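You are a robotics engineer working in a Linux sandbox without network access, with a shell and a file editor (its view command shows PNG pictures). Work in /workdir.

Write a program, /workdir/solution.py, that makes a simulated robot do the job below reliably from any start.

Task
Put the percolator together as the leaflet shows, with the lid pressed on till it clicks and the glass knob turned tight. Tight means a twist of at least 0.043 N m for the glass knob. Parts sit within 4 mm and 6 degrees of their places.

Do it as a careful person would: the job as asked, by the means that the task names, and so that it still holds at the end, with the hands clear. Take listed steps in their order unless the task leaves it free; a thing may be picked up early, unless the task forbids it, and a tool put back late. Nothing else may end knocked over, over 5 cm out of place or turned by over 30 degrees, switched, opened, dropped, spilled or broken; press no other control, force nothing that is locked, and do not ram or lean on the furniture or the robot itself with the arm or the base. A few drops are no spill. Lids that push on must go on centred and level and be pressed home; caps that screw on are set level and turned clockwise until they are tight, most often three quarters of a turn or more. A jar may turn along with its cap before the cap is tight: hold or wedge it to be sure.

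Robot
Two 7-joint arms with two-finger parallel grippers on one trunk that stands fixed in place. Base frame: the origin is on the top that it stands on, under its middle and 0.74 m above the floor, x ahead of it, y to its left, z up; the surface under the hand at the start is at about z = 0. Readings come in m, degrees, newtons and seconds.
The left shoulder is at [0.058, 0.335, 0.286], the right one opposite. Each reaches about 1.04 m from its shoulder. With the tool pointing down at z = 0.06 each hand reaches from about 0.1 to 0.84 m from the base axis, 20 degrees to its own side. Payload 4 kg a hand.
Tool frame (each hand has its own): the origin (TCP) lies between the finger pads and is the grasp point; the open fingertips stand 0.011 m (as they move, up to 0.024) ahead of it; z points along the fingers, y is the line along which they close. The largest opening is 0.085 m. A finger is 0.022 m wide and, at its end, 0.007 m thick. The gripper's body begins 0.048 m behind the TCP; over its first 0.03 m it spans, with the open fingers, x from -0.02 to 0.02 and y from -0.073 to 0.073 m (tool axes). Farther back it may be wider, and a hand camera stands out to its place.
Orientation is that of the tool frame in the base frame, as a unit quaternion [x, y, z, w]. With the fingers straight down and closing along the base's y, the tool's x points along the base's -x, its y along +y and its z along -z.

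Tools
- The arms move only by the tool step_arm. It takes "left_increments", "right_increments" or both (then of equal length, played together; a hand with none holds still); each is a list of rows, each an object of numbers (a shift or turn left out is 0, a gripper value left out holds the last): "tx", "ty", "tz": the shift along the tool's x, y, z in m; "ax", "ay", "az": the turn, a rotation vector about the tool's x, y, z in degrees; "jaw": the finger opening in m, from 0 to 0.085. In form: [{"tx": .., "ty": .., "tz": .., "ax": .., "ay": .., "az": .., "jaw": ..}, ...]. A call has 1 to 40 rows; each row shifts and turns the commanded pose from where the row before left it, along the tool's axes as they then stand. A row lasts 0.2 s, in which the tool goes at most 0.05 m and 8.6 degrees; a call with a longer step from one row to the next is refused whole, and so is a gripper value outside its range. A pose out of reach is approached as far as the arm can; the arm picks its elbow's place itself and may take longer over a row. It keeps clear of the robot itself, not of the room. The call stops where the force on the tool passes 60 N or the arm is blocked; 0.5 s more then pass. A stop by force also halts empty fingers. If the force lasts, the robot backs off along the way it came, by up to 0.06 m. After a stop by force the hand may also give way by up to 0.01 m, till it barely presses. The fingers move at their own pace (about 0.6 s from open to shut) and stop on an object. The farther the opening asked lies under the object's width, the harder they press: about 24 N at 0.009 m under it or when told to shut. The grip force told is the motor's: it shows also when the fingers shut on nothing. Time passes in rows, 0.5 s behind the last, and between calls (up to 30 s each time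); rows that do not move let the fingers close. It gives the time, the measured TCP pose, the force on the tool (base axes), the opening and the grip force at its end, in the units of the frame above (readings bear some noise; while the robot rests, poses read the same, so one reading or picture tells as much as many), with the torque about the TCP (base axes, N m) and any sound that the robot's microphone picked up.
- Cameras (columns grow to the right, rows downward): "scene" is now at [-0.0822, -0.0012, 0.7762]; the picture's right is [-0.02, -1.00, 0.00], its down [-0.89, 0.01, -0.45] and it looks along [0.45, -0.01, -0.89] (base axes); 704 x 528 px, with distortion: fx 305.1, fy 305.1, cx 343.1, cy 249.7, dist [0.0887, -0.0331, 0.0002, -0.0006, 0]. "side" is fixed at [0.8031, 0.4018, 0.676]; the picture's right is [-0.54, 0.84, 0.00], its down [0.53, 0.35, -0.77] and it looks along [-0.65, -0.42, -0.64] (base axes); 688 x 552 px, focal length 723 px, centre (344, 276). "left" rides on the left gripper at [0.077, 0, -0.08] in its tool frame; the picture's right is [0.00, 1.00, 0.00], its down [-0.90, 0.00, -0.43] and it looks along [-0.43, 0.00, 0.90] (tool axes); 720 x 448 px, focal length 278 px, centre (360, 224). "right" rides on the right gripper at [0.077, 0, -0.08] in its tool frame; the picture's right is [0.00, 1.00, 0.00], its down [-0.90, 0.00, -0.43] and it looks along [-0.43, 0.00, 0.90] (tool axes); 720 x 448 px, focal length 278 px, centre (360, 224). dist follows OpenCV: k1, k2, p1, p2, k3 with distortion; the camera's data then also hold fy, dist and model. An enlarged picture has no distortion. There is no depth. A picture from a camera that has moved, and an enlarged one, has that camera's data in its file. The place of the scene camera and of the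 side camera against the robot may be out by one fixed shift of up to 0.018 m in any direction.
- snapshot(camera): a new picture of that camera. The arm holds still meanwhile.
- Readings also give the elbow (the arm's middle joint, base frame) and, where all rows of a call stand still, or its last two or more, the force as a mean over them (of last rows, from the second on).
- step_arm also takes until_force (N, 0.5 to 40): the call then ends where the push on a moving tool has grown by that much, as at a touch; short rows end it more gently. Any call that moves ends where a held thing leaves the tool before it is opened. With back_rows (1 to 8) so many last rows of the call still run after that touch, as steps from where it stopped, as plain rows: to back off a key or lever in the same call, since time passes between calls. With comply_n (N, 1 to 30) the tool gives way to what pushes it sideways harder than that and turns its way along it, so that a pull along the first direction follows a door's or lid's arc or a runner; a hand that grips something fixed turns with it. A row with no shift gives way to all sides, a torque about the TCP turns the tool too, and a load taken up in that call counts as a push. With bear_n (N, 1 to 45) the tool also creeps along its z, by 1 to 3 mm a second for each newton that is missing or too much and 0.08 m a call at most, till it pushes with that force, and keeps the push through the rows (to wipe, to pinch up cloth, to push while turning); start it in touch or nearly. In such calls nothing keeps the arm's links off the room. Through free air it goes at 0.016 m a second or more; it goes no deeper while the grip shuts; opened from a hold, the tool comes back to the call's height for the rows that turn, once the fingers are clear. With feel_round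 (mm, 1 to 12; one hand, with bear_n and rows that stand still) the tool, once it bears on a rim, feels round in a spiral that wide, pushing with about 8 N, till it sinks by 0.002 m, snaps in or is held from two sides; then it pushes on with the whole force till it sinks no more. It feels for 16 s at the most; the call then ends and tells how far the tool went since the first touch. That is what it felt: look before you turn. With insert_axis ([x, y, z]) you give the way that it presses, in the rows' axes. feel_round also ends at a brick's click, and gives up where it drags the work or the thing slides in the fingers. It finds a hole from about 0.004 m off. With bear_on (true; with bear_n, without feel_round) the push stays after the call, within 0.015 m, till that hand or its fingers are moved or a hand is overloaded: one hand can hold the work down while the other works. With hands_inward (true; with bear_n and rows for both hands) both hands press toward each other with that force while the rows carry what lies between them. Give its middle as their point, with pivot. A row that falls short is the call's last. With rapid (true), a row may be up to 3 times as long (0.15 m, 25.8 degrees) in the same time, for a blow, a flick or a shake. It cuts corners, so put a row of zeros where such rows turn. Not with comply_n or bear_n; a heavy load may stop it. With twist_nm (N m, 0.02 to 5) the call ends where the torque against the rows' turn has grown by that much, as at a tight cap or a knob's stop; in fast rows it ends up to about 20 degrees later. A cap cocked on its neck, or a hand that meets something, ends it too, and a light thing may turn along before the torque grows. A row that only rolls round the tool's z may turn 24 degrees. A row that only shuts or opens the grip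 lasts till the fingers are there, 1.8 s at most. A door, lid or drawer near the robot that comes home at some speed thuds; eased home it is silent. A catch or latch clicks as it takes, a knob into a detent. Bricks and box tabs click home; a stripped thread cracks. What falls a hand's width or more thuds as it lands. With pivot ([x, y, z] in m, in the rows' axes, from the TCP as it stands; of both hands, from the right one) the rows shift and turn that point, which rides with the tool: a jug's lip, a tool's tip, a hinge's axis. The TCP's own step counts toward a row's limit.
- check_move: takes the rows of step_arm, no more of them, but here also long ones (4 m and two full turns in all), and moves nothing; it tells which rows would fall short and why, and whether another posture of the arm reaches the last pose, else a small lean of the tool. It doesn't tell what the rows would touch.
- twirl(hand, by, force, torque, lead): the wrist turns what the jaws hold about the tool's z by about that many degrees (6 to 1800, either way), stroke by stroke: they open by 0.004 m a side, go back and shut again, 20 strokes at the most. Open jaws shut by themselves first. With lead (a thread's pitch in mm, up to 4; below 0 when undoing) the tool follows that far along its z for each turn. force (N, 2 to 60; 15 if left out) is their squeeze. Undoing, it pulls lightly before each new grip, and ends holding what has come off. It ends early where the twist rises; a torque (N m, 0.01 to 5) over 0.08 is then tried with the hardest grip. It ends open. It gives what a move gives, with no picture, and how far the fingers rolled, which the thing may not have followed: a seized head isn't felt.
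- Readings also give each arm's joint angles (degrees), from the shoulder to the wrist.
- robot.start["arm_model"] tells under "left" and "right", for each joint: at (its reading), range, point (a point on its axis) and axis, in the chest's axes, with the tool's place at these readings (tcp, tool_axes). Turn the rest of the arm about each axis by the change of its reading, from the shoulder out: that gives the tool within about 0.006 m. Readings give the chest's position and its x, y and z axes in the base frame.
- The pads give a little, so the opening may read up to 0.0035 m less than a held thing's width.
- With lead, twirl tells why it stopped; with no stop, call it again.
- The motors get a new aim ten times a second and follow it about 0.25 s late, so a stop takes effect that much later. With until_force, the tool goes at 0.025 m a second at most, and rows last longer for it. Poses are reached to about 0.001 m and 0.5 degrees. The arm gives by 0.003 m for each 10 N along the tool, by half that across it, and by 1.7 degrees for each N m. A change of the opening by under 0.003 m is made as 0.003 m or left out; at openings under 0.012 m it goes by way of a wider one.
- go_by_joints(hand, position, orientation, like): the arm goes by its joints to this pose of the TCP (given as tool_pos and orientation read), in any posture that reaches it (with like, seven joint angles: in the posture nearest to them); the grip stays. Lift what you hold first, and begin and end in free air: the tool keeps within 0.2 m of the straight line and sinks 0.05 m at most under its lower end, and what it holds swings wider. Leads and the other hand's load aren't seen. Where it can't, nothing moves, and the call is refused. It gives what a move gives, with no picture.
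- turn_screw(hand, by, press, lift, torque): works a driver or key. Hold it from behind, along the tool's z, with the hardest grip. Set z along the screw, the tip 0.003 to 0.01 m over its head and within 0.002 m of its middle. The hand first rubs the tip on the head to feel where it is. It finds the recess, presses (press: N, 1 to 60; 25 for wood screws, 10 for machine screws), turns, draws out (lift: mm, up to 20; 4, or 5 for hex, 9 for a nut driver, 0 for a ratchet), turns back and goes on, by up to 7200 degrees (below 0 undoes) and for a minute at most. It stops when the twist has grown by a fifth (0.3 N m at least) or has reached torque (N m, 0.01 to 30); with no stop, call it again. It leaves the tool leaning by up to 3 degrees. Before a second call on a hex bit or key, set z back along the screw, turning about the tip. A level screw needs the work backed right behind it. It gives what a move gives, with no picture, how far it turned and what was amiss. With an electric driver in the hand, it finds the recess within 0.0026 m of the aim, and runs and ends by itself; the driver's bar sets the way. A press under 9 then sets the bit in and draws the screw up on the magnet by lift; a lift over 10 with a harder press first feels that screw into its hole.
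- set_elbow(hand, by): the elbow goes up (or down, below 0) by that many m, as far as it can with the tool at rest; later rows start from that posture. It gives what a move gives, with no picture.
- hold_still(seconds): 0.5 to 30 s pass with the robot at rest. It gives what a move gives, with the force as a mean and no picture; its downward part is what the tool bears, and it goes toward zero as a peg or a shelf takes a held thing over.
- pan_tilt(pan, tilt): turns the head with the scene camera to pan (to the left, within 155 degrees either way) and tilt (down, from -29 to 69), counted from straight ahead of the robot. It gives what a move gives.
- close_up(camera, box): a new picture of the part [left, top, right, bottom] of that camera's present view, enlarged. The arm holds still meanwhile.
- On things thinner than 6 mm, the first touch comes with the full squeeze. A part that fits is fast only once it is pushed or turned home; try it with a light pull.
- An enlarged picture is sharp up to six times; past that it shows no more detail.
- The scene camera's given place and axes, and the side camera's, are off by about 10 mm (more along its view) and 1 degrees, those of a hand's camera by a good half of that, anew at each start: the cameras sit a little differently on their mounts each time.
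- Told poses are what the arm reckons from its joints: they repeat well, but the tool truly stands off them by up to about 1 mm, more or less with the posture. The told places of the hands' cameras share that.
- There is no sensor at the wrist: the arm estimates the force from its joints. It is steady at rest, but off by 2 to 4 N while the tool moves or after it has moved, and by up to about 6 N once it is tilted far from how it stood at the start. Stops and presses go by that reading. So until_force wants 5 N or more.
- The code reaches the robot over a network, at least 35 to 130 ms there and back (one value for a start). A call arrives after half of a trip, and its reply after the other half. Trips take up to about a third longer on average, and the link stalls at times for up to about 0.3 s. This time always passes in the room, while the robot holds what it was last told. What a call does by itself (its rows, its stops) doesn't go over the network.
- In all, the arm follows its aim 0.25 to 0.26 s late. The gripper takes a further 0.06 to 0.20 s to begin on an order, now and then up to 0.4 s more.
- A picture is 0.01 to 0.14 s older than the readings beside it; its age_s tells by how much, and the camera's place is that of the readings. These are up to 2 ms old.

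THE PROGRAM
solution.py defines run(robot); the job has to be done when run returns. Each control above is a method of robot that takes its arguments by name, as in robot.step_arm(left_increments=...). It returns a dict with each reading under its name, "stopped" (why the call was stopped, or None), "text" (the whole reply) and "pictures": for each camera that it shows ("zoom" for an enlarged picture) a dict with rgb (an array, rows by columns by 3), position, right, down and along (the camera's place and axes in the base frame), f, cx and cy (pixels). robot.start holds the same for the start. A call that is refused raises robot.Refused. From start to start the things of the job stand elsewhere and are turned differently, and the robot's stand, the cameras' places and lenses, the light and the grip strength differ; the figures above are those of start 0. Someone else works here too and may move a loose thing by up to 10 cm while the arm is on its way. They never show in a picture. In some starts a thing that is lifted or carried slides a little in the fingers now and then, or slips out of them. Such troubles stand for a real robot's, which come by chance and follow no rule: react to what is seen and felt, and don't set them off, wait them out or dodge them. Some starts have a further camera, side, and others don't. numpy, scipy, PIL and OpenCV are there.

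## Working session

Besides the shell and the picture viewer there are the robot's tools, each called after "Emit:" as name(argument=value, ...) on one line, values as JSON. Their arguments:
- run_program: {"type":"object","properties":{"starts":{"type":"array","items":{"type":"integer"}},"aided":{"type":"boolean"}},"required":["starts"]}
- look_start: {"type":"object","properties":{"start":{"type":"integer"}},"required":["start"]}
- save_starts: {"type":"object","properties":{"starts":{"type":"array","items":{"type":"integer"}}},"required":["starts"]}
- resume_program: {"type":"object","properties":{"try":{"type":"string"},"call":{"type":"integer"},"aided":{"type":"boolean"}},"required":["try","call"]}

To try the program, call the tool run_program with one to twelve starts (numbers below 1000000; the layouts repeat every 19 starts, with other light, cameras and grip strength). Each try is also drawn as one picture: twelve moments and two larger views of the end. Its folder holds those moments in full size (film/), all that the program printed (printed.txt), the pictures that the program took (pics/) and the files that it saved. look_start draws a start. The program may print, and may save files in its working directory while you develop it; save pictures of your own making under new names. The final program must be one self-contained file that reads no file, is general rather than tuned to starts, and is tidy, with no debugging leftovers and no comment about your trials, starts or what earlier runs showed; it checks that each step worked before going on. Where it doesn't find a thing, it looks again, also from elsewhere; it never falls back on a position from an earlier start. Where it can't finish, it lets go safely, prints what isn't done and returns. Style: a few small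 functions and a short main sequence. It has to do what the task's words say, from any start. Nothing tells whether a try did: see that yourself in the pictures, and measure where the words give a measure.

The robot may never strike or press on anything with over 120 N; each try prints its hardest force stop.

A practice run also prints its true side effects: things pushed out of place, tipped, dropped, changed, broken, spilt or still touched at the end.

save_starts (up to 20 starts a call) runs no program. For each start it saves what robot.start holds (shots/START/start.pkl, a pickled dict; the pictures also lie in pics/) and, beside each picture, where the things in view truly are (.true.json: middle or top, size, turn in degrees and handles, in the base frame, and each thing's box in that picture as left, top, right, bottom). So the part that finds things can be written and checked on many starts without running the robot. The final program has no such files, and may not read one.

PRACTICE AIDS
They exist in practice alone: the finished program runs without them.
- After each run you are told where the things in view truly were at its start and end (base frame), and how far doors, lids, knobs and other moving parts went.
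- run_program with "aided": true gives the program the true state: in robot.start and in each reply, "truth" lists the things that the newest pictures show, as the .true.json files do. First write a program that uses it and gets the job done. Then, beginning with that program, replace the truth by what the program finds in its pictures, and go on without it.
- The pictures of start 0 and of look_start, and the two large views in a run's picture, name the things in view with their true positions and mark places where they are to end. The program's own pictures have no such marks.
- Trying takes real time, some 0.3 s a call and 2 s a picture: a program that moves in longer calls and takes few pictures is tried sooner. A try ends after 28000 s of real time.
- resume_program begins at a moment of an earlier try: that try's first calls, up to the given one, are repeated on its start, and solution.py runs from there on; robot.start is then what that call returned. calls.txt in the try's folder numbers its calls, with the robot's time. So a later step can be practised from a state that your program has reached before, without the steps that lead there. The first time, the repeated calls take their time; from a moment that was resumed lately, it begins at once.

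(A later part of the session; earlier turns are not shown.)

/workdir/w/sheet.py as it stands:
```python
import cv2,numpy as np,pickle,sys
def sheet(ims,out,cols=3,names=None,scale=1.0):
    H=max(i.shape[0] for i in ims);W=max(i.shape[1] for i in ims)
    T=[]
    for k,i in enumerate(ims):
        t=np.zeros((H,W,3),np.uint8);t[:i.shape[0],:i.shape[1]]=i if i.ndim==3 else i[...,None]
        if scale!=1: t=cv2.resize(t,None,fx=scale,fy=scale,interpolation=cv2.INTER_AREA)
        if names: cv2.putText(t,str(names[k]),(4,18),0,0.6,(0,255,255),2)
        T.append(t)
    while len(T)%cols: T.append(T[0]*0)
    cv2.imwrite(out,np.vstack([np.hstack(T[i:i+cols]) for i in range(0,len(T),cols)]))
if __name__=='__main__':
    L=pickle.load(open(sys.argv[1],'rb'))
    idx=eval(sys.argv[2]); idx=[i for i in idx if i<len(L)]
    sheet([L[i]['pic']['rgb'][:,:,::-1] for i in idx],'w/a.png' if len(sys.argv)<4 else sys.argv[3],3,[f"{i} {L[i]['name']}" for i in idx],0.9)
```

```bash
cd /workdir; cat src/d_arm.py src/e_plan.py
```

```text
# ---------------------------------------------------------------- arms

DOWN = pose(roll=180)
UPPER_ARM, FOREARM, HAND = 0.421, 0.314, 0.31
CRUISE = 0.22  # height of the tool over the table when it goes about


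class Trouble(Exception):
    """A step did not work."""


def tool_pose(place, yaw=0., lean=0., roll=0.):
    """A hand that points down with its camera toward the yaw, and is then leant so that the camera rises."""
    return pose(place, yaw) @ DOWN @ pose(pitch=lean, roll=roll)


def attitude(at):
    """The yaw, lean and roll of a tool pose."""
    return heading(at[:, 0]), 90 - angle(at[:3, 0], UP), heading(-at[2, [2, 1]])


def raised(at, by):
    return pose(UP * by) @ at


def gap_between(a, b):
    """How far two poses lie apart, with a degree counted as 2 mm."""
    return norm(a[:3, 3] - b[:3, 3]) + 0.002 * np.degrees(Rotation.from_matrix(a[:3, :3].T @ b[:3, :3]).magnitude())


def room(at, opening, points, held=None):
    """The least distance from the hand, and from what it holds, to any of the points."""
    points = points[norm(points - at[:3, 3] + 0.08 * at[:3, 2], axis=1) < 0.28]
    solids = [Hand(at, opening)] + ([held.moved(at)] if held else [])
    return min(solid.distance(points).min(initial=1) for solid in solids)


def close_up(robot, camera, full, point, radius):
    """An enlarged picture round a point of the camera's full view."""
    size = np.array(full.open.shape[::-1])
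    half = np.clip(2 * radius / full.pixel(point) / size[1], 1 / 6, 1) * size / 2
    middle = np.clip(full.project(point), half, size - half)
    return robot.close_up(camera=camera, box=np.r_[middle - half, middle + half].round().tolist())['pictures']['zoom']


class Arm:
    def __init__(self, robot, name, side):
        self.robot, self.name, self.side = robot, name, side
        self.shoulder = np.array([0.058, 0.335 * side, 0.286])
        self.home = tool_pose((0.33, 0.45 * side, 0.37))
        self.mount, self.held, self.clicked = np.eye(4), None, False
        self.read(robot.start)
        self.first_at, self.first_view = self.at, View(robot.start['pictures'][name])

    def read(self, reply):
        self.at = pose(reply[self.name + '_tool_pos'])
        self.at[:3, :3] = Rotation.from_quat(reply[self.name + '_orientation']).as_matrix()
        self.opening = reply[self.name + '_gripper_width']
        self.twist = -self.side * reply[self.name + '_joint angles'][6]
        self.clicked |= any(sound in line for line in reply['text'].splitlines() if line.startswith('heard')
                            for sound in ('snap', 'click'))

    def wrist(self, at):
        return at[:3, 3] - HAND * at[:3, 2] - self.shoulder

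    def strain(self, at):
        """Grows from 0 toward the limits of reach, and is infinite beyond them."""
        wrist = self.wrist(at)
        span, twist = norm(wrist), abs(wrap(heading(at[:, 0]) - heading(wrist)))
        if not 0.27 < span < 0.715 or wrist[0] < 0.03 or twist > 135:
            return np.inf
        slope = np.arcsin(wrist[2] / span) - np.arccos((span ** 2 + FOREARM ** 2 - UPPER_ARM ** 2) / (2 * span * FOREARM))
        bend = angle(pose(yaw=heading(wrist), pitch=-np.degrees(slope))[:3, 0], at[:3, 2])
        return twist / 40 + 200 * max(0, 0.3 - span, span - 0.68) + max(0, bend - 100) if bend < 112 else np.inf

    def way(self, start, goal, stride):
        """The poses from start to goal, turning the way round that the last joint allows."""
        ends = []
        for at, twist in ((start, self.twist), (goal, 0)):
            (yaw, lean, roll), ahead = attitude(at), heading(self.wrist(at)) + twist
            ends.append(np.r_[at[:3, 3], ahead + wrap(yaw - ahead), lean, roll])
        change = ends[1] - ends[0]
        count = int(max(norm(change[:3]) / stride, abs(change[3:]).sum() / 7)) + 1
        return [tool_pose(stance[:3], *stance[3:]) for stance in np.linspace(*ends, count + 1)]

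    def step(self, rows, **options):
        """Plays the rows, and tells whether they ran to their end."""
        for first in range(0, len(rows), 40):
            reply = self.robot.step_arm(**{self.name + '_increments': rows[first:first + 40]}, **options)
            self.read(reply)
            if self.held and (not self.grips(self.held.name) or 'left the tool' in (reply['stopped'] or '')):
                name, self.held = self.held.name, None
                raise Trouble(f'the {name} left the fingers')
            if reply['stopped']:
                return False
        return True

    def move(self, goal, stride=0.04, **options):
        steps = [inv(a) @ b for a, b in pairwise(self.way(self.at, goal, stride))]
        rows = [np.r_[step[:3, 3], Rotation.from_matrix(step[:3, :3]).as_rotvec(degrees=True)] for step in steps]
        return self.step([dict(zip(('tx', 'ty', 'tz', 'ax', 'ay', 'az'), row.tolist())) for row in rows], **options)

    def go(self, goal):
        for _ in range(3):
            if gap_between(self.at, goal) < 0.008:
                return
            if not self.move(goal):
                raise Trouble(f'the {self.name} arm met something')
        if gap_between(self.at, goal) > 0.02:
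            raise Trouble(f'the {self.name} arm fell short')

    def lower(self, goal):
        """Goes gently to the goal, or till something is touched."""
        self.move(goal, 0.005, until_force=8)

    def travel(self, goal, points):
        """Up, across at the lowest height that is clear of the points, and down."""
        def legs(height):
            return [raised(at, max(0, height - at[2, 3])) for at in (self.at, goal)]

        def clearance(height):
            return min([0.025] + [room(at, self.opening, points, self.held) for at in self.way(*legs(height), 0.02)[1:-1]])

        heights = np.arange(np.clip(goal[2, 3], CRUISE, 0.3), 0.45, 0.04)
        for at in legs(next((height for height in heights if clearance(height) >= 0.025), None) or max(heights, key=clearance)):
            self.go(at)
        self.go(goal)

    def jaw(self, opening):
        self.held = None
        self.step([{'jaw': min(opening, 0.085)}])

    def grips(self, name):
        return abs(self.opening - 2 * PARTS[name].radius) < 0.004

    def look(self, point, radius):
        """A view round the point, with the hand itself left out."""
        picture = close_up(self.robot, self.name, self.first_view, carry(self.first_at @ inv(self.at), point), radius)
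        return View(picture, self.mount).cover([Hand(self.at, self.opening)])

    def check_grip(self):
        """Measures where the held part sits in the fingers, in which it may have slid."""
        part = self.held.moved(self.at)
        view = self.look(part.middle, 1.3 * part.size + 0.008)
        part = fit(part, [view], (1.6, 0.5, 3, 0.5, 2, 0), 0.0015, 0.009, frame=self.at)
        if part.match > 0.3:
            self.held = part.moved(inv(self.at))


# ---------------------------------------------------------------- planning

# Each part is gripped on a band of this radius, at this height over its foot and this far behind the fingertips.
# It is centred on what it goes onto, its foot ends at the seat, and it may come to rest that much short of it.
Part = namedtuple('Part', 'radius hold depth onto seat short')
PARTS = {
    'stem': Part(0.0044, 0.127, 0.012, 'pot', 0.004, 0.012),
    'spring': Part(0.0069, 0.011, 0.004, 'stem', 0.048, 0.01),
    'basket': Part(0.0067, 0.037, 0.012, 'stem', 0.066, 0.006),
    'filter': Part(0.0107, 0.010, 0.006, 'basket', 0.070, 0.006),
    'spreader': Part(0.0086, 0.009, 0.005, 'stem', 0.116, 0.006),
    'lid': Part(0.0149, 0.023, 0.003, 'pot', 0.121, 0.005),
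    'knob': Part(0.0164, 0.017, 0.005, 'lid', 0.143, 0.004),
}
GAPE = 0.016  # how much wider than a part the fingers open
LEANS = (-35, 71)  # between these leans the hand stays off the table
Plan = namedtuple('Plan', 'arm part grasp goal into_pot')


def opening_for(name):
    return 2 * PARTS[name].radius + GAPE


def post(x, y, radius, low, high):
    return np.vstack([ring(radius, z, 24)[0] + [x, y, 0] for z in np.arange(low, high, 0.02)])


def grasp_on(part, slant):
    """The tool pose that grips the part at this slant to its axis, with the fingertips off the part and the table."""
    radius, hold, depth = PARTS[part.name][:3]
    depth = abs(np.cos(np.radians(slant))) * depth + abs(np.sin(np.radians(slant))) * 0.008
    at = part.at @ tool_pose(UP * hold, lean=slant) @ pose(UP * (depth - fingertip(2 * radius)))
    corners = list(product((-0.011, 0.011), (-radius - 0.004, radius + 0.004), [fingertip(2 * radius)]))
    floor = part.points()[:, 2].min()
    for lift in np.arange(0, 0.012, 0.001):
        tips = carry(raised(at, lift), corners)
        if min(part.distance(tips).min(), tips[:, 2].min() - floor) > 0.0015:
            break
    return raised(at, lift)


def grasps(part):
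    """All grasps that close about level, each as its slant, the part turned to face it, and the tool pose."""
    part = Thing(part.name, pose(part.middle, heading(part.axis), part.tilt) @ pose(-UP * part.height / 2))
    for turn, slant in product(range(0, 360, 15), range(-180, 180, 10)):
        turned = Thing(part.name, part.at @ pose(yaw=turn))
        _, lean, roll = attitude(turned.at @ tool_pose(UP, lean=slant))
        if LEANS[0] < lean < LEANS[1] and abs(roll) < 12:
            yield slant, turned, grasp_on(turned, slant)


def aligned(at, held, foot):
    """The tool pose next to the given one in which the held part stands upright on this point."""
    part = held.moved(at)
    return pose(foot) @ nudge([0, 0, 0, *np.cross(part.axis, UP)]) @ pose(-part.foot) @ at


def viewpoint(at, held, foot):
    """A pose in which the camera sees past the held part, straight down onto the point."""
    back = unit(at[:3, 0] * [1, 1, 0]) * max(held.radius + 0.018, 0.05)
    return aligned(at, held, foot - back + UP * 0.025)


def hover(arm, grasp):
    """A pose above the grasp, leant as little as the reach allows."""
    place = np.r_[grasp[:2, 3], max(CRUISE, grasp[2, 3] + 0.1)]
    poses = [tool_pose(place, heading(grasp[:, 0]), lean) for lean in (0, 10, 20, 30, 40)]
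    return next((at for at in poses if arm.strain(at) < np.inf), poses[0])


def effort(arm, at, opening, points, others=()):
    """The cost of coming straight down to a pose, and of the other poses that go with it."""
    strain = max(arm.strain(other) for other in (at, raised(at, 0.05), *others))
    if strain == np.inf:
        return strain
    least = min(room(other, opening, points) for other in [*others, *(raised(at, z) for z in (0, 0.025, 0.06, 0.1, 0.15))])
    return strain + 1200 * max(0, 0.02 - least) + 40 * max(0, -arm.side * at[1, 3]) if least > 0.003 else np.inf


def goal_in_pot(arm, held, stack, points):
    """The best tool pose in which to let go of the part in the pot, as deep as the hand has room, and its cost."""
    pot, opening = stack[0], opening_for(held.name)
    inner = np.vstack([[thing.top] if thing.name == 'stem' else thing.points() for thing in stack])
    seat = pot.foot + UP * PARTS[held.name].seat
    drop = next((z for z in np.arange(0, 0.046, 0.002) if room(pose(seat + UP * z) @ inv(held.at), opening, inner) > 0.0035), None)
    if drop is None:
        return np.inf, None
    goals = [pose(seat + UP * drop, yaw) @ inv(held.at) for yaw in range(0, 360, 30)]
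    entry = pot.foot + UP * max(thing.top[2] for thing in stack)
    return min(((300 * drop + effort(arm, at, opening, points, [viewpoint(at, held, entry)]), at) for at in goals), key=first)


def goal_on_table(arm, part, grasp, places, points):
    """The best tool pose in which to set the part down, nearer to upright or easier to get at, and its cost."""
    held, goals = part.moved(inv(grasp)), [(np.inf, None)]
    own = np.r_[part.middle[:2], part.points()[:, 2].min()]
    for (tilt, height), side, place in product(rests(part.name), (1, -1), [own, *places]):
        if tilt < part.tilt + (-20 if norm(place - own) < 0.05 else 20):
            rest = pose(UP * height, 0, side * tilt) @ pose(-UP * part.height / 2) @ inv(held.at)
            if LEANS[0] < attitude(rest)[1] < LEANS[1] and abs(attitude(rest)[2]) < 1:
                cost = 100 + tilt + 40 * norm(place[:2] - [0.35, 0]) + 10 * (place is own)
                goals += [(cost + arm.strain(at), at) for yaw in range(0, 360, 30) for at in [pose(place, yaw) @ rest]]
    goals = [goal for goal in sorted(goals, key=first)[:24] if goal[0] < np.inf]
    return min([(cost + effort(arm, at, opening_for(part.name), points), at) for cost, at in goals
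                if held.moved(at).distance(points).min() > 0.005] + [(np.inf, None)], key=first)


def first(items):
    return items[0]
```

```bash
cd /workdir; cat src/f_task.py; cat dev/hooks.py dev/lib.py dev/build.sh
```

```text
# ---------------------------------------------------------------- the job

SEEN = 0.35  # the least match at which a thing counts as seen
TILES = list(product((0.28, 0.68), (0.33, 0, -0.33)))  # the middles of the scene camera's close-ups


class Bench:
    """The robot, and what it knows of the things before it."""

    def __init__(self, robot):
        self.robot = robot
        self.arms = [Arm(robot, 'left', 1), Arm(robot, 'right', -1)]
        self.things = {}  # where each thing on the table was last seen
        self.done = []  # the parts that are in the pot
        self.places = []  # level places that parts were taken from
        self.failed = []  # grasps that did not work
        self.mistaken = []  # matches that a closer look did not bear out
        self.drift = np.zeros(3)  # the error of the scene camera's place
        self.scene = self.plan = None

    def seat(self, name):
        return Thing(name, pose(self.things['pot'].foot + UP * PARTS[name].seat))

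    def stack(self):
        return [self.things['pot'], *map(self.seat, self.done)]

    def others(self, *but):
        return [thing for name, thing in self.things.items() if name not in but]

    def obstacles(self, arm, *but):
        robot = [post(0, 0, 0.06, 0, 0.7)] + [post(*other.shoulder[:2], 0.07, 0, 0.35) for other in self.arms]
        robot += [post(*other.home[:2, 3], 0.08, 0.34, 0.7) for other in self.arms if other is not arm]
        parts = self.stack()[1:] if 'pot' in self.things and 'pot' not in but else []
        return np.vstack(robot + [thing.points() for thing in self.others(*but) + parts])

    def park(self, *but):
        for arm in self.arms:
            if arm not in but:
                arm.travel(arm.home, self.obstacles(arm))

    def travel(self, arm, goal):
        self.park(arm)
        arm.travel(goal, self.obstacles(arm))

    # ------------------------------------------------------------ looking

    def scene_view(self, point, radius):
        picture = close_up(self.robot, 'scene', self.scene, np.array(point), radius)
        return View({**picture, 'position': picture['position'] + self.drift})

    def hand_views(self):
        """Views from the hands, high over one part of the table after another."""
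        for arm in self.arms:
            for x, y in ((0.3, 0.05), (0.3, 0.28), (0.55, 0.28), (0.55, 0.05)) if not arm.held else ():
                self.travel(arm, tool_pose((x, y * arm.side, 0.36)))
                yield arm.look(np.array([x, y * arm.side, 0]), 0.25), (x, y * arm.side)

    def pick_out(self, name, sights, fallen=False):
        """The best match for a thing in these views, away from what is known to be something else."""
        known = self.others(name) + [thing for thing in self.mistaken if thing.name == name]
        found = best(thing for view, centre in sights for thing in find(view.cover(known), name, centre, 0.2, fallen))
        return found if found and found.match > SEEN else None

    def survey(self, names, wanted):
        """Looks for the named things with the scene camera, and goes on with the hands' for the one that is wanted."""
        self.park(*(arm for arm in self.arms if arm.held))
        sights = [(self.scene_view((*centre, 0), 0.2), centre) for centre in TILES]
        self.things = {thing.name: thing for thing in self.others(*names)}
        self.things['leaflet'] = find_leaflet(self.scene_view((0.4, 0, 0), 1), [view for view, _ in sights])
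        for name in names:
            found = self.pick_out(name, sights, fallen=name == wanted and self.plan is not None)
            if name == wanted and not found:
                found = next(filter(None, (self.pick_out(name, [sight], True) for sight in self.hand_views())), None)
            if found and name == 'pot':
                self.set_pot(found, [view for view, _ in sights], found.foot[2])
            elif found:
                self.things[name] = found
        if wanted not in self.things:
            raise Trouble(f'the {wanted} is nowhere to be seen')

    def set_pot(self, seen, views, floor=0.):
        self.things['pot'] = Thing('pot', pose((*seen.foot[:2], floor)))
        self.things['fittings'] = find_fittings(views, self.things['pot'], self.stack()[1:])

    def follow_pot(self, views, span):
        """Finds the pot again, by its lid once that is on. Tells how far it has moved, or None if it isn't seen."""
        mark = self.seat('lid') if 'lid' in self.done else self.things['pot']
        found = best(fit(thing, views, (5, 5, 0.5, 0, 0, 0), 0.0015, 0.006)
                     for thing in search(views[0], mark.name, mark.foot, span, [(0, mark.middle[2] - 0.004)]))
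        if found and found.match > SEEN:
            self.set_pot(found, views)
            return norm(found.foot[:2] - mark.foot[:2])

    def calibrate(self, arm):
        """Finds how the hand's camera sits on its mount, from where the pot shows when seen from five sides."""
        sights, arm.mount = [], np.eye(4)
        for turn, offset in ((0, (0, 0, 0.17)), (100, (0, 0.04, 0.09)), (0, (-0.06, 0, 0.08)), (-100, (0, -0.04, 0.09)),
                             (0, (0.02, 0, 0.08))):
            pot = self.things['pot']
            yaw = heading(pot.foot - arm.shoulder) + turn
            self.travel(arm, tool_pose(carry(pose(pot.top, yaw), offset), yaw))
            view = arm.look(pot.top, 0.085 if sights else 0.18)
            found = best(find(view, 'pot', pot.foot, 0.04 if sights else 0.13))
            if not found or found.match < SEEN:
                del self.things['pot']
                raise Trouble('the pot is not where it was')
            found = fit(found, [view], (5, 5, 10, 1, 1, 0), 0.0015, 0.005)
            self.things['pot'] = Thing('pot', pose((*found.top[:2], 0)))
            sights.append((view.told, carry(view.to_camera, found.top)))

        def misses(guess):
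            rim = [*guess[6:], pot.height]
            return np.concatenate([carry(told @ nudge(guess[:6]), point) - rim for told, point in sights] + [guess[:6] * 0.02])

        solved = least_squares(misses, [0] * 6 + [*pot.foot[:2]], x_scale=0.01)
        if abs(solved.fun).max() > 0.0015:
            raise Trouble('the views of the pot do not agree')
        arm.mount = nudge(solved.x[:6])
        self.follow_pot([arm.look(pot.top, 0.11)], 0.02)

    def prepare(self):
        """Finds the pot, puts the three cameras right by it, and then finds the parts."""
        self.robot.pan_tilt(pan=0, tilt=58)
        self.scene = View(self.robot.snapshot(camera='scene')['pictures']['scene'])
        self.survey(['pot'], 'pot')
        for arm in self.arms:
            self.calibrate(arm)
        self.park()
        pot = self.things['pot']
        view = self.scene_view(pot.middle, 0.13)
        found = best(fit(thing, [view], (20, 20, 20, 1, 1, 0), 0.003, 0.01) for thing in find(view, 'pot', pot.foot, 0.05))
        if found and found.match > SEEN:
            self.drift += pot.middle - found.middle
        self.survey(self.loose(), 'stem')

    def loose(self):
        """The parts that are not yet in the pot, those that are easiest to see first."""
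        return [name for name in ('basket', 'lid', 'filter', 'spreader', 'stem', 'knob', 'spring') if name not in self.done]

    def inspect(self, arm, name):
        """Finds the part again from above, with its neighbours, and returns a close view of it."""
        part = self.things.pop(name)
        view = arm.look(part.middle, 0.16)
        for other in self.others('leaflet', 'pot', 'fittings'):
            found = refit(other, [view], 0.003, 0.01)
            if found.match > 0.5:
                self.things[other.name] = found
        found = best(find(view.cover(self.others()), name, part.middle, 0.12, part.tilt > 30))
        if found:
            view = arm.look(found.middle, 1.3 * found.size + 0.015).cover(self.others())
            found = best(find(view, name, found.middle, 0.015, part.tilt > 30))
        if not found or found.match < SEEN:
            self.mistaken.append(part)
            raise Trouble(f'the {name} is not where it was seen')
        self.things[name] = found
        return view

    def sight(self, arm, goal):
        """Brings the held part next to the pot's axis, and returns the point at which it has to enter."""
        for _ in range(4):
            entry = self.things['pot'].foot + UP * max(thing.top[2] for thing in self.stack())
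            self.travel(arm, viewpoint(goal, arm.held, entry))
            view = arm.look(entry, 0.075).cover([arm.held.moved(arm.at)])
            moved = self.follow_pot([view], 0.03)
            if moved is not None and moved < 0.008:
                break
            if moved is None:
                arm.go(raised(arm.at, 0.1))
                if self.follow_pot([arm.look(entry, 0.2).cover([arm.held.moved(arm.at)])], 0.13) is None:
                    self.survey(['pot'], 'pot')
        else:
            raise Trouble('the pot is not found again')
        arm.check_grip()
        onto = next(thing for thing in self.stack() if thing.name == PARTS[arm.held.name].onto)
        if onto.name == 'stem':
            view = arm.look(onto.top, 0.015).cover([arm.held.moved(arm.at)])
            onto = Thing('tip', pose(onto.top - UP * Thing('tip').height))
        onto = fit(onto, [view], (2, 2, 0.3, 0, 0, 0), 0.001, 0.004)
        return np.r_[onto.top[:2], entry[2]]

    def in_place(self, arm, name):
        """The part as two views into the pot show it, if it sits where it belongs."""
        views = []
        for back in (0, 0.06):
            pot = self.things['pot']
            yaw = heading(pot.foot - arm.shoulder)
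            self.travel(arm, tool_pose(carry(pose(pot.foot, yaw), (-back, 0, 0.23)), yaw))
            views.append(arm.look(pot.top - UP * 0.02, 0.085))
        self.follow_pot(views, 0.03)
        seat = self.seat(name)
        part = fit(seat, views, (2, 2, 3, 1, 1, 0), 0.0015, 0.004, [thing for thing in self.stack() if thing.name != name])
        return part if part.match > SEEN and norm(part.middle - seat.middle) < 0.004 and part.tilt < 5 else None

    # ------------------------------------------------------------ handling

    def choose(self, name, arms):
        """The easiest way to get the part into the pot or, failing that, nearer to it."""
        plans, options = [(np.inf, None)], list(grasps(self.things[name]))
        for into_pot, arm in product((True, False), arms):
            points, goals = self.obstacles(arm, name), {}
            for slant, part, grasp in options:
                if (abs(slant) <= 35 if into_pot else min(plans, key=first)[0] > 100) and arm.strain(grasp) < np.inf:
                    if slant not in goals:
                        goals[slant] = (goal_in_pot(arm, part.moved(inv(grasp)), self.stack(), self.obstacles(arm, name, 'pot'))
                                        if into_pot else goal_on_table(arm, part, grasp, self.places, points))
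                    cost = goals[slant][0] + abs(slant) * into_pot + 30 * sum(gap_between(grasp, at) < 0.09 for at in self.failed)
                    if cost < min(plans, key=first)[0]:
                        cost += effort(arm, grasp, opening_for(name), points, [hover(arm, grasp)])
                        plans.append((cost, Plan(arm, part, grasp, goals[slant][1], into_pot)))
        cost, plan = min(plans, key=first)
        if cost == np.inf:
            raise Trouble(f'no hand can take the {name} as it lies')
        return plan

    def grip(self, arm, part, grasp):
        arm.move(raised(grasp, 0.02))
        arm.lower(grasp)
        if arm.at[2, 3] > grasp[2, 3] + 0.004:
            raise Trouble(f'the fingers met something beside the {part.name}')
        arm.jaw(0)
        if not arm.grips(part.name):
            raise Trouble(f'the fingers missed the {part.name}')
        arm.held = part.moved(inv(arm.at))

    def pick(self, name):
        """Takes the part from the table, after a look from above and another from close by."""
        plan = self.choose(name, self.arms)
        for _ in range(3):
            arm, expected = plan.arm, self.things[name]
            self.failed.append(plan.grasp)
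            self.travel(arm, hover(arm, plan.grasp))
            self.failed.pop()
            view = self.inspect(arm, name)
            plan = self.choose(name, self.arms)
            if plan.arm is arm and norm(self.things[name].middle - expected.middle) < 0.04:
                break
        else:
            plan = self.choose(name, [arm])
        self.failed.append(plan.grasp)
        arm.jaw(opening_for(name))
        self.travel(arm, raised(plan.grasp, 0.045))
        part = refit(plan.part, [view, arm.look(plan.part.middle, 1.3 * plan.part.size + 0.005).cover(self.others(name))], 0.0015, 0.004)
        if part.match < SEEN:
            raise Trouble(f'the {name} has moved')
        self.plan = plan._replace(part=part, grasp=part.at @ inv(plan.part.at) @ plan.grasp)
        self.grip(arm, part, self.plan.grasp)
        self.failed.pop()
        del self.things[name]
        if part.tilt < 2 and part.radius > 0.02:
            self.places.append(part.foot)
        return self.plan

    def let_go(self, arm):
        arm.jaw(arm.opening + 0.012)
        arm.go(raised(arm.at, max(0.05, 0.2 - arm.at[2, 3])))

    def set_down(self, arm, goal):
        self.travel(arm, raised(goal, 0.03))
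        arm.lower(raised(goal, -0.008))
        self.things[arm.held.name] = arm.held.moved(arm.at)
        self.let_go(arm)

    def insert(self, arm, goal):
        """Lowers the held part to its seat. Where it catches, it is lifted, sighted anew and tried a little aside."""
        name, end = arm.held.name, self.plan.part.moved(goal @ inv(self.plan.grasp)).foot[2]
        for aside in ((0, 0), (0, 0), (1, 0), (-1, 0), (0, 1), (0, -1)):
            entry = self.sight(arm, goal) + goal[:3, :2] @ aside * [0.001, 0.001, 0]
            for height in (0.025, 0.014, 0.005):
                arm.move(aligned(goal, arm.held, entry + UP * height))
            arm.lower(aligned(goal, arm.held, [*entry[:2], end - 0.002]))
            if arm.held.moved(arm.at).foot[2] < end + PARTS[name].short:
                return self.let_go(arm)
        raise Trouble(f'the {name} does not go in')

    def put_in(self, name):
        if name not in self.things:
            if self.plan and self.plan.part.name == name and self.in_place(self.plan.arm, name):
                return self.done.append(name)
            self.survey(self.loose(), name)
        for _ in range(5):
            arm, _, _, goal, into_pot = self.pick(name)
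            if into_pot:
                self.insert(arm, goal)
                if not self.in_place(arm, name):
                    raise Trouble(f'the {name} is not seen in its place')
                return self.done.append(name)
            self.set_down(arm, goal)
        raise Trouble(f'the {name} does not stand up')

    def regrip(self, name, turn):
        """Grips the topmost part from straight above, the hand turned by so much from its middle position."""
        arm = min(self.arms, key=lambda arm: arm.strain(tool_pose(self.seat(name).top, heading(self.seat(name).top - arm.shoulder)))
                  + (arm is not self.plan.arm))
        part = self.in_place(arm, name)
        if not part:
            raise Trouble(f'the {name} is not seen in its place')
        part = Thing(name, pose((*part.middle[:2], self.seat(name).foot[2]), heading(part.foot - arm.shoulder) + turn))
        arm.jaw(opening_for(name))
        self.travel(arm, raised(grasp_on(part, 0), 0.04))
        self.grip(arm, part, grasp_on(part, 0))
        arm.held = None
        return arm, part

    def press_lid(self):
        arm, _ = self.regrip('lid', 0)
        for force in (30, 45, 45):
            arm.step([{}] * 12, bear_n=force)
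            if any(arm.clicked for arm in self.arms):
                return self.let_go(arm)
        raise Trouble('the lid does not click')

    def tighten_knob(self):
        """Turns the knob while pressing the pot onto the table. Pressed so, the pot only turns along at a twist well above tight."""
        arm, knob = self.regrip('knob', 72)
        grasp, before = grasp_on(knob, 0), None
        for _ in range(6):
            for _ in range(8):
                self.follow_pot([arm.look(self.things['pot'].top, 0.11)], 0.01)
                facing = heading(self.things['fittings'].at[:, 0])
                before = facing if before is None else before
                if wrap(before - facing) > 5:
                    return self.let_go(arm)
                arm.step([{'az': 6}] * 3, bear_n=10)
            arm.jaw(opening_for('knob'))
            grasp[:2, 3] = self.things['pot'].foot[:2]
            arm.go(raised(grasp, 0.01))
            self.grip(arm, knob, grasp)
            arm.held = None
        raise Trouble('the knob does not get tight')

    def recover(self):
        """Sets down whatever is held where it was taken from, and clears the hands."""
        for arm in self.arms:
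            if arm.held:
                self.set_down(arm, self.plan.grasp)
            elif arm.at[2, 3] < 0.2:
                self.let_go(arm)


def attempt(bench, step):
    """Tells whether the step worked, at the first go or a later one."""
    for _ in range(5):
        try:
            bench.recover()
            step()
            return True
        except (Trouble, bench.robot.Refused) as trouble:
            print(trouble)
    return False


def run(robot):
    bench = Bench(robot)
    steps = [('find the pot and its parts', bench.prepare)]
    for name in PARTS:
        steps.append((f'put in the {name}', partial(bench.put_in, name)))
        if name == 'lid':
            steps.append(('press the lid home', bench.press_lid))
    steps.append(('turn the knob tight', bench.tighten_knob))
    while steps and attempt(bench, steps[0][1]):
        steps.pop(0)
    attempt(bench, bench.park)
    print('Not done: ' + ', '.join(title for title, _ in steps) if steps else 'The percolator is together.')


# ==== DEV HOOKS ====
import pickle as _pk, time as _tm
_F=open('dev.txt','w');_print=print
def print(*a,**k): _print(*a,file=_F,flush=True); (len(a)==1 and str(a[0])[0] not in ' #') and _print(*a)
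_LOG=[];_T={};_S={}
_N={'stem':'pump stem','spring':'basket spring','basket':'coffee basket','filter':'filter disc','spreader':'spreader plate','lid':'percolator lid','knob':'glass knob','pot':'percolator pot'}
def _r(v,k=1e3,n=1): return (np.asarray(v,float)*k).round(n).tolist()
def _err(t):
    x=_T.get(_N.get(t.name))
    if not x: return ''
    c=np.array(x['centre'])
    if t.name=='pot': a=np.radians(x['yaw']); c=c-0.0175*np.array([np.cos(a),np.sin(a),0])
    return f" err{_r(t.middle-c)} tt{x['tilt']}"
def _d(t): return 'None' if t is None else f"{t.name} m{t.match:.2f} {_r(t.foot)} t{t.tilt:.1f}"+_err(t)
class _Robot:
    def __init__(s,r): s.r=r; s.start=r.start; s.Refused=r.Refused; s.n=0; s.t=0
    def __getattr__(s,k):
        def f(**a):
            s.n+=1; r=getattr(s.r,k)(**a)
            if 'truth' in r and r['pictures']:
                for t in r['truth']: _T[t['name']]=t
            if 't' in r:
                s.t=r['t']; _S['last']=r
                n=[l for l in r['text'].split('head pan')[1].split('\n')[1:] if l and 'so far' not in l]
                if n: print(f'   [{s.n}] NOTE',[l[:90] for l in n])
                for h in ('left','right'):
                    e=r[h+'_elbow']
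                    if e[2]<0.3 or abs(e[1])>0.68: print('   ELBOW',h,e,r[h+'_joint angles'])
            for c,p in r.get('pictures',{}).items():
                q={x:y for x,y in p.items() if x!='rgb'}; q['jpg']=cv2.imencode('.jpg',p['rgb'][:,:,::-1],[1,96,cv2.IMWRITE_JPEG_SAMPLING_FACTOR,cv2.IMWRITE_JPEG_SAMPLING_FACTOR_444])[1]
                _LOG.append(dict(call=s.n,cam=a.get('camera'),pic=q,truth=r.get('truth'),name=_S.get('where'),
                    arms={x.name:(x.at,x.opening,x.mount,x.held and (x.held.name,x.held.at)) for x in _S['b'].arms},things={k:t.at for k,t in _S['b'].things.items()},done=list(_S['b'].done)))
            return r
        return f
def _wrap(cls,name,after):
    f=getattr(cls,name)
    def g(s,*a,**k):
        _S['where']=name; n=_S['r'].n
        if name in ('put_in','press_lid','tighten_knob','prepare'): print(f'## {name} {a} call {n} t {_S["r"].t:.0f} pic {len(_LOG)}'); _save()
        pre=s.held if cls is Arm else None
        r=f(s,*a,**k); m=after(s,a,r,pre)
        if m: print(f' {name}[{len(_LOG)-1}]',m)
        return r
    setattr(cls,name,g)
def _save():
    b=_S['b']; _S.setdefault('states',{})[_S['r'].n]=dict(things={k:t.at for k,t in b.things.items()},done=list(b.done),places=list(b.places),drift=b.drift.copy(),mounts=[a.mount for a in b.arms])
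_no=lambda s,a,r,p:None
for _k in ('put_in','press_lid','tighten_knob'): _wrap(Bench,_k,_no)
_wrap(Bench,'prepare',lambda s,a,r,p:f'drift {_r(s.drift)}')
_wrap(Bench,'survey',lambda s,a,r,p:''.join('\n      '+_d(t) for t in s.things.values()))
_wrap(Bench,'calibrate',lambda s,a,r,p:f'{a[0].name} {_r(a[0].mount[:3,3])} {_r(Rotation.from_matrix(a[0].mount[:3,:3]).as_rotvec(degrees=True),1,2)} res {_S.get("res")} '+_d(s.things['pot']))
_ls=least_squares
def least_squares(*a,**k):
    r=_ls(*a,**k); _S['res']=round(abs(r.fun).max()*1e3,2); return r
_wrap(Bench,'inspect',lambda s,a,r,p:_d(s.things[a[1]]))
_wrap(Bench,'choose',lambda s,a,r,p:f"{r.arm.name} grasp {_r(attitude(r.grasp),1,0)} goal {_r(r.goal[:3,3],1e3,0)} {_r(attitude(r.goal),1,0)} pot {r.into_pot}")
_wrap(Bench,'grip',lambda s,a,r,p:_d(a[1])+f' w {a[0].opening} off {_r(a[0].at[:3,3]-a[2][:3,3])}')
_wrap(Bench,'sight',lambda s,a,r,p:f"{_r(r)} rel pot {_r((r-s.things['pot'].foot)[:2])} m{_S['fit'].match:.2f}"+_err(s.things['pot']))
_wrap(Bench,'in_place',lambda s,a,r,p:f"{'ok' if r else 'NO'} rel {_r(_S['fit'].middle-s.seat(a[1]).middle)} "+_d(_S['fit']))
_wrap(Bench,'follow_pot',lambda s,a,r,p:(f"moved {r} yaw {heading(s.things['fittings'].at[:,0]):.1f} m{s.things['fittings'].match:.2f} true {[_T.get(_N[k],{}).get('yaw') for k in ('pot','lid','knob')]} z {s.plan.arm.at[2,3]:.4f} Mz {_S['last'][s.plan.arm.name+'_moment'][2]}" if r is None or r>0.005 or 'knob' in s.done else None) if s.plan else None)
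_wrap(Arm,'check_grip',lambda s,a,r,p:f"shift {_r(s.held.middle-p.middle)} turn {angle(s.held.axis,p.axis):.1f} "+_d(s.held.moved(s.at)))
_wrap(Arm,'lower',lambda s,a,r,p:(f"off {_r(s.at[:3,3]-a[0][:3,3])} foot {s.held.moved(s.at).foot[2]*1e3:.1f} F {_S['last'][s.name+'_ft_force']}" if s.held else None))
_fit=fit
def fit(*a,**k):
    _S['fit']=_fit(*a,**k); return _S['fit']
_best=best
def best(x):
    r=_best(x)
    if r: _S['fit']=r
    return r
_init=Bench.__init__
def _i(s,r): _S['b']=s; _init(s,r)
Bench.__init__=_i
_run=run
def run(robot):
    _S['r']=_Robot(robot)
    try: _run(_S['r'])
    finally:
        _pk.dump(_LOG,open('log.pkl','wb')); _pk.dump(_S.get('states'),open('states.pkl','wb')); print('calls',_S['r'].n,'t',_S['r'].t)
import sys,pickle,glob,json,time,types
sys.path[:0]=['/workdir/w']
from sheet import sheet
import numpy as np,cv2
cv2.setNumThreads(1)
def source(): return ''.join(open(f).read() for f in sorted(glob.glob('/workdir/src/*.py')))
open('/workdir/w/sol.py','w').write(source())
from sol import *
import sol
NAME={'stem':'pump stem','spring':'basket spring','basket':'coffee basket','filter':'filter disc','spreader':'spreader plate','lid':'percolator lid','knob':'glass knob','pot':'percolator pot','leaflet':'percolator leaflet'}
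def true(start):
    T={}
    for s in (start%19,start%19+19):
      for f in glob.glob(f'/workdir/shots/{s}/pics/*.true.json'):
        for t in json.load(open(f))['things']: T[t['name']]=t
    out={k:T[n] for k,n in NAME.items() if n in T}
    for k,t in out.items():
        t['c']=np.array(t['centre'])
        if k=='pot': a=np.radians(t['yaw']); t['c']=t['c']-0.0175*np.array([np.cos(a),np.sin(a),0])
    return out
def draw(view,things,im=None,col=(0,0,255)):
    if im is None: im=(255*np.clip(view.image,0,1)**1.5).astype(np.uint8)[:,:,::-1].copy()
    for t in things:
        for p in view.project(carry(t.at,view.marks(t)[0])): cv2.circle(im,tuple(np.round(p*16).astype(int).tolist()),10,col,-1,cv2.LINE_AA,4)
    return im
def mountof(x):
    m=np.eye(4); m[:3,:3]=Rotation.from_rotvec(x[:3]).as_matrix().T; m[:3,3]=x[3:6]; return m
def tool(r,h):
    T=np.eye(4);T[:3,:3]=Rotation.from_quat(r[h+'_orientation']).as_matrix();T[:3,3]=r[h+'_tool_pos']; return T
SURVEY=sorted(glob.glob('/workdir/runs/01[34]_start*'),key=lambda s:int(s.split('start')[1]))
def crop(v,things,c,r,n=280,gain=1.5):
    p=v.project(c); w=int(r/v.pixel(c)); k=n/(2*w)
    im=cv2.resize(cv2.getRectSubPix(v.image[:,:,::-1].copy(),(2*w,2*w),tuple(p)),(n,n),interpolation=cv2.INTER_CUBIC)
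    im=(255*np.clip((im-im.mean())*gain+.5,0,1)).astype(np.uint8)
    for t in things:
        for q in v.project(carry(t.at,v.marks(t)[0])): cv2.circle(im,tuple(((q-p)*k+n/2-.5).round().astype(int).tolist()),1,(0,0,255),-1)
    return im
def tile(s,c):
    L=pickle.load(open([x for x in SURVEY if x.endswith('start%d'%s)][0]+'/log.pkl','rb'))
    return min([View(l['pic']) for l in L[1:]],key=lambda v:norm(v.project(c)-[352,262]))
def load(run):
    d=sorted(glob.glob(f'/workdir/runs/{run}*'))[0]; L=pickle.load(open(d+'/log.pkl','rb'))
    for l in L: l['pic']['rgb']=cv2.imdecode(l['pic']['jpg'],1)[:,:,::-1]
    return L
def view(l,cover=True):
    if l['cam']=='scene': return View(l['pic'])
    at,op,mount,held=l['arms'][l['cam']]; v=View(l['pic'],mount)
    return v.cover([Hand(at,op)]) if cover else v
def held(l):
    at,op,mount,h=l['arms'][l['cam']]; return Thing(h[0],at@h[1])
def known(l): return {k:Thing(k,a) for k,a in l['things'].items()}
def truth(l,k):
    return next((t for t in l['truth'] or [] if t['name']==NAME[k]),None)
np.set_printoptions(suppress=True,linewidth=200)
#!/bin/bash
cd /workdir; if [ "$1" = final ]; then cat src/*.py > solution.py; else cat src/*.py dev/hooks.py $1 > solution.py; fi; python3 -c "import ast;ast.parse(open('solution.py').read())"; wc -l solution.py
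```

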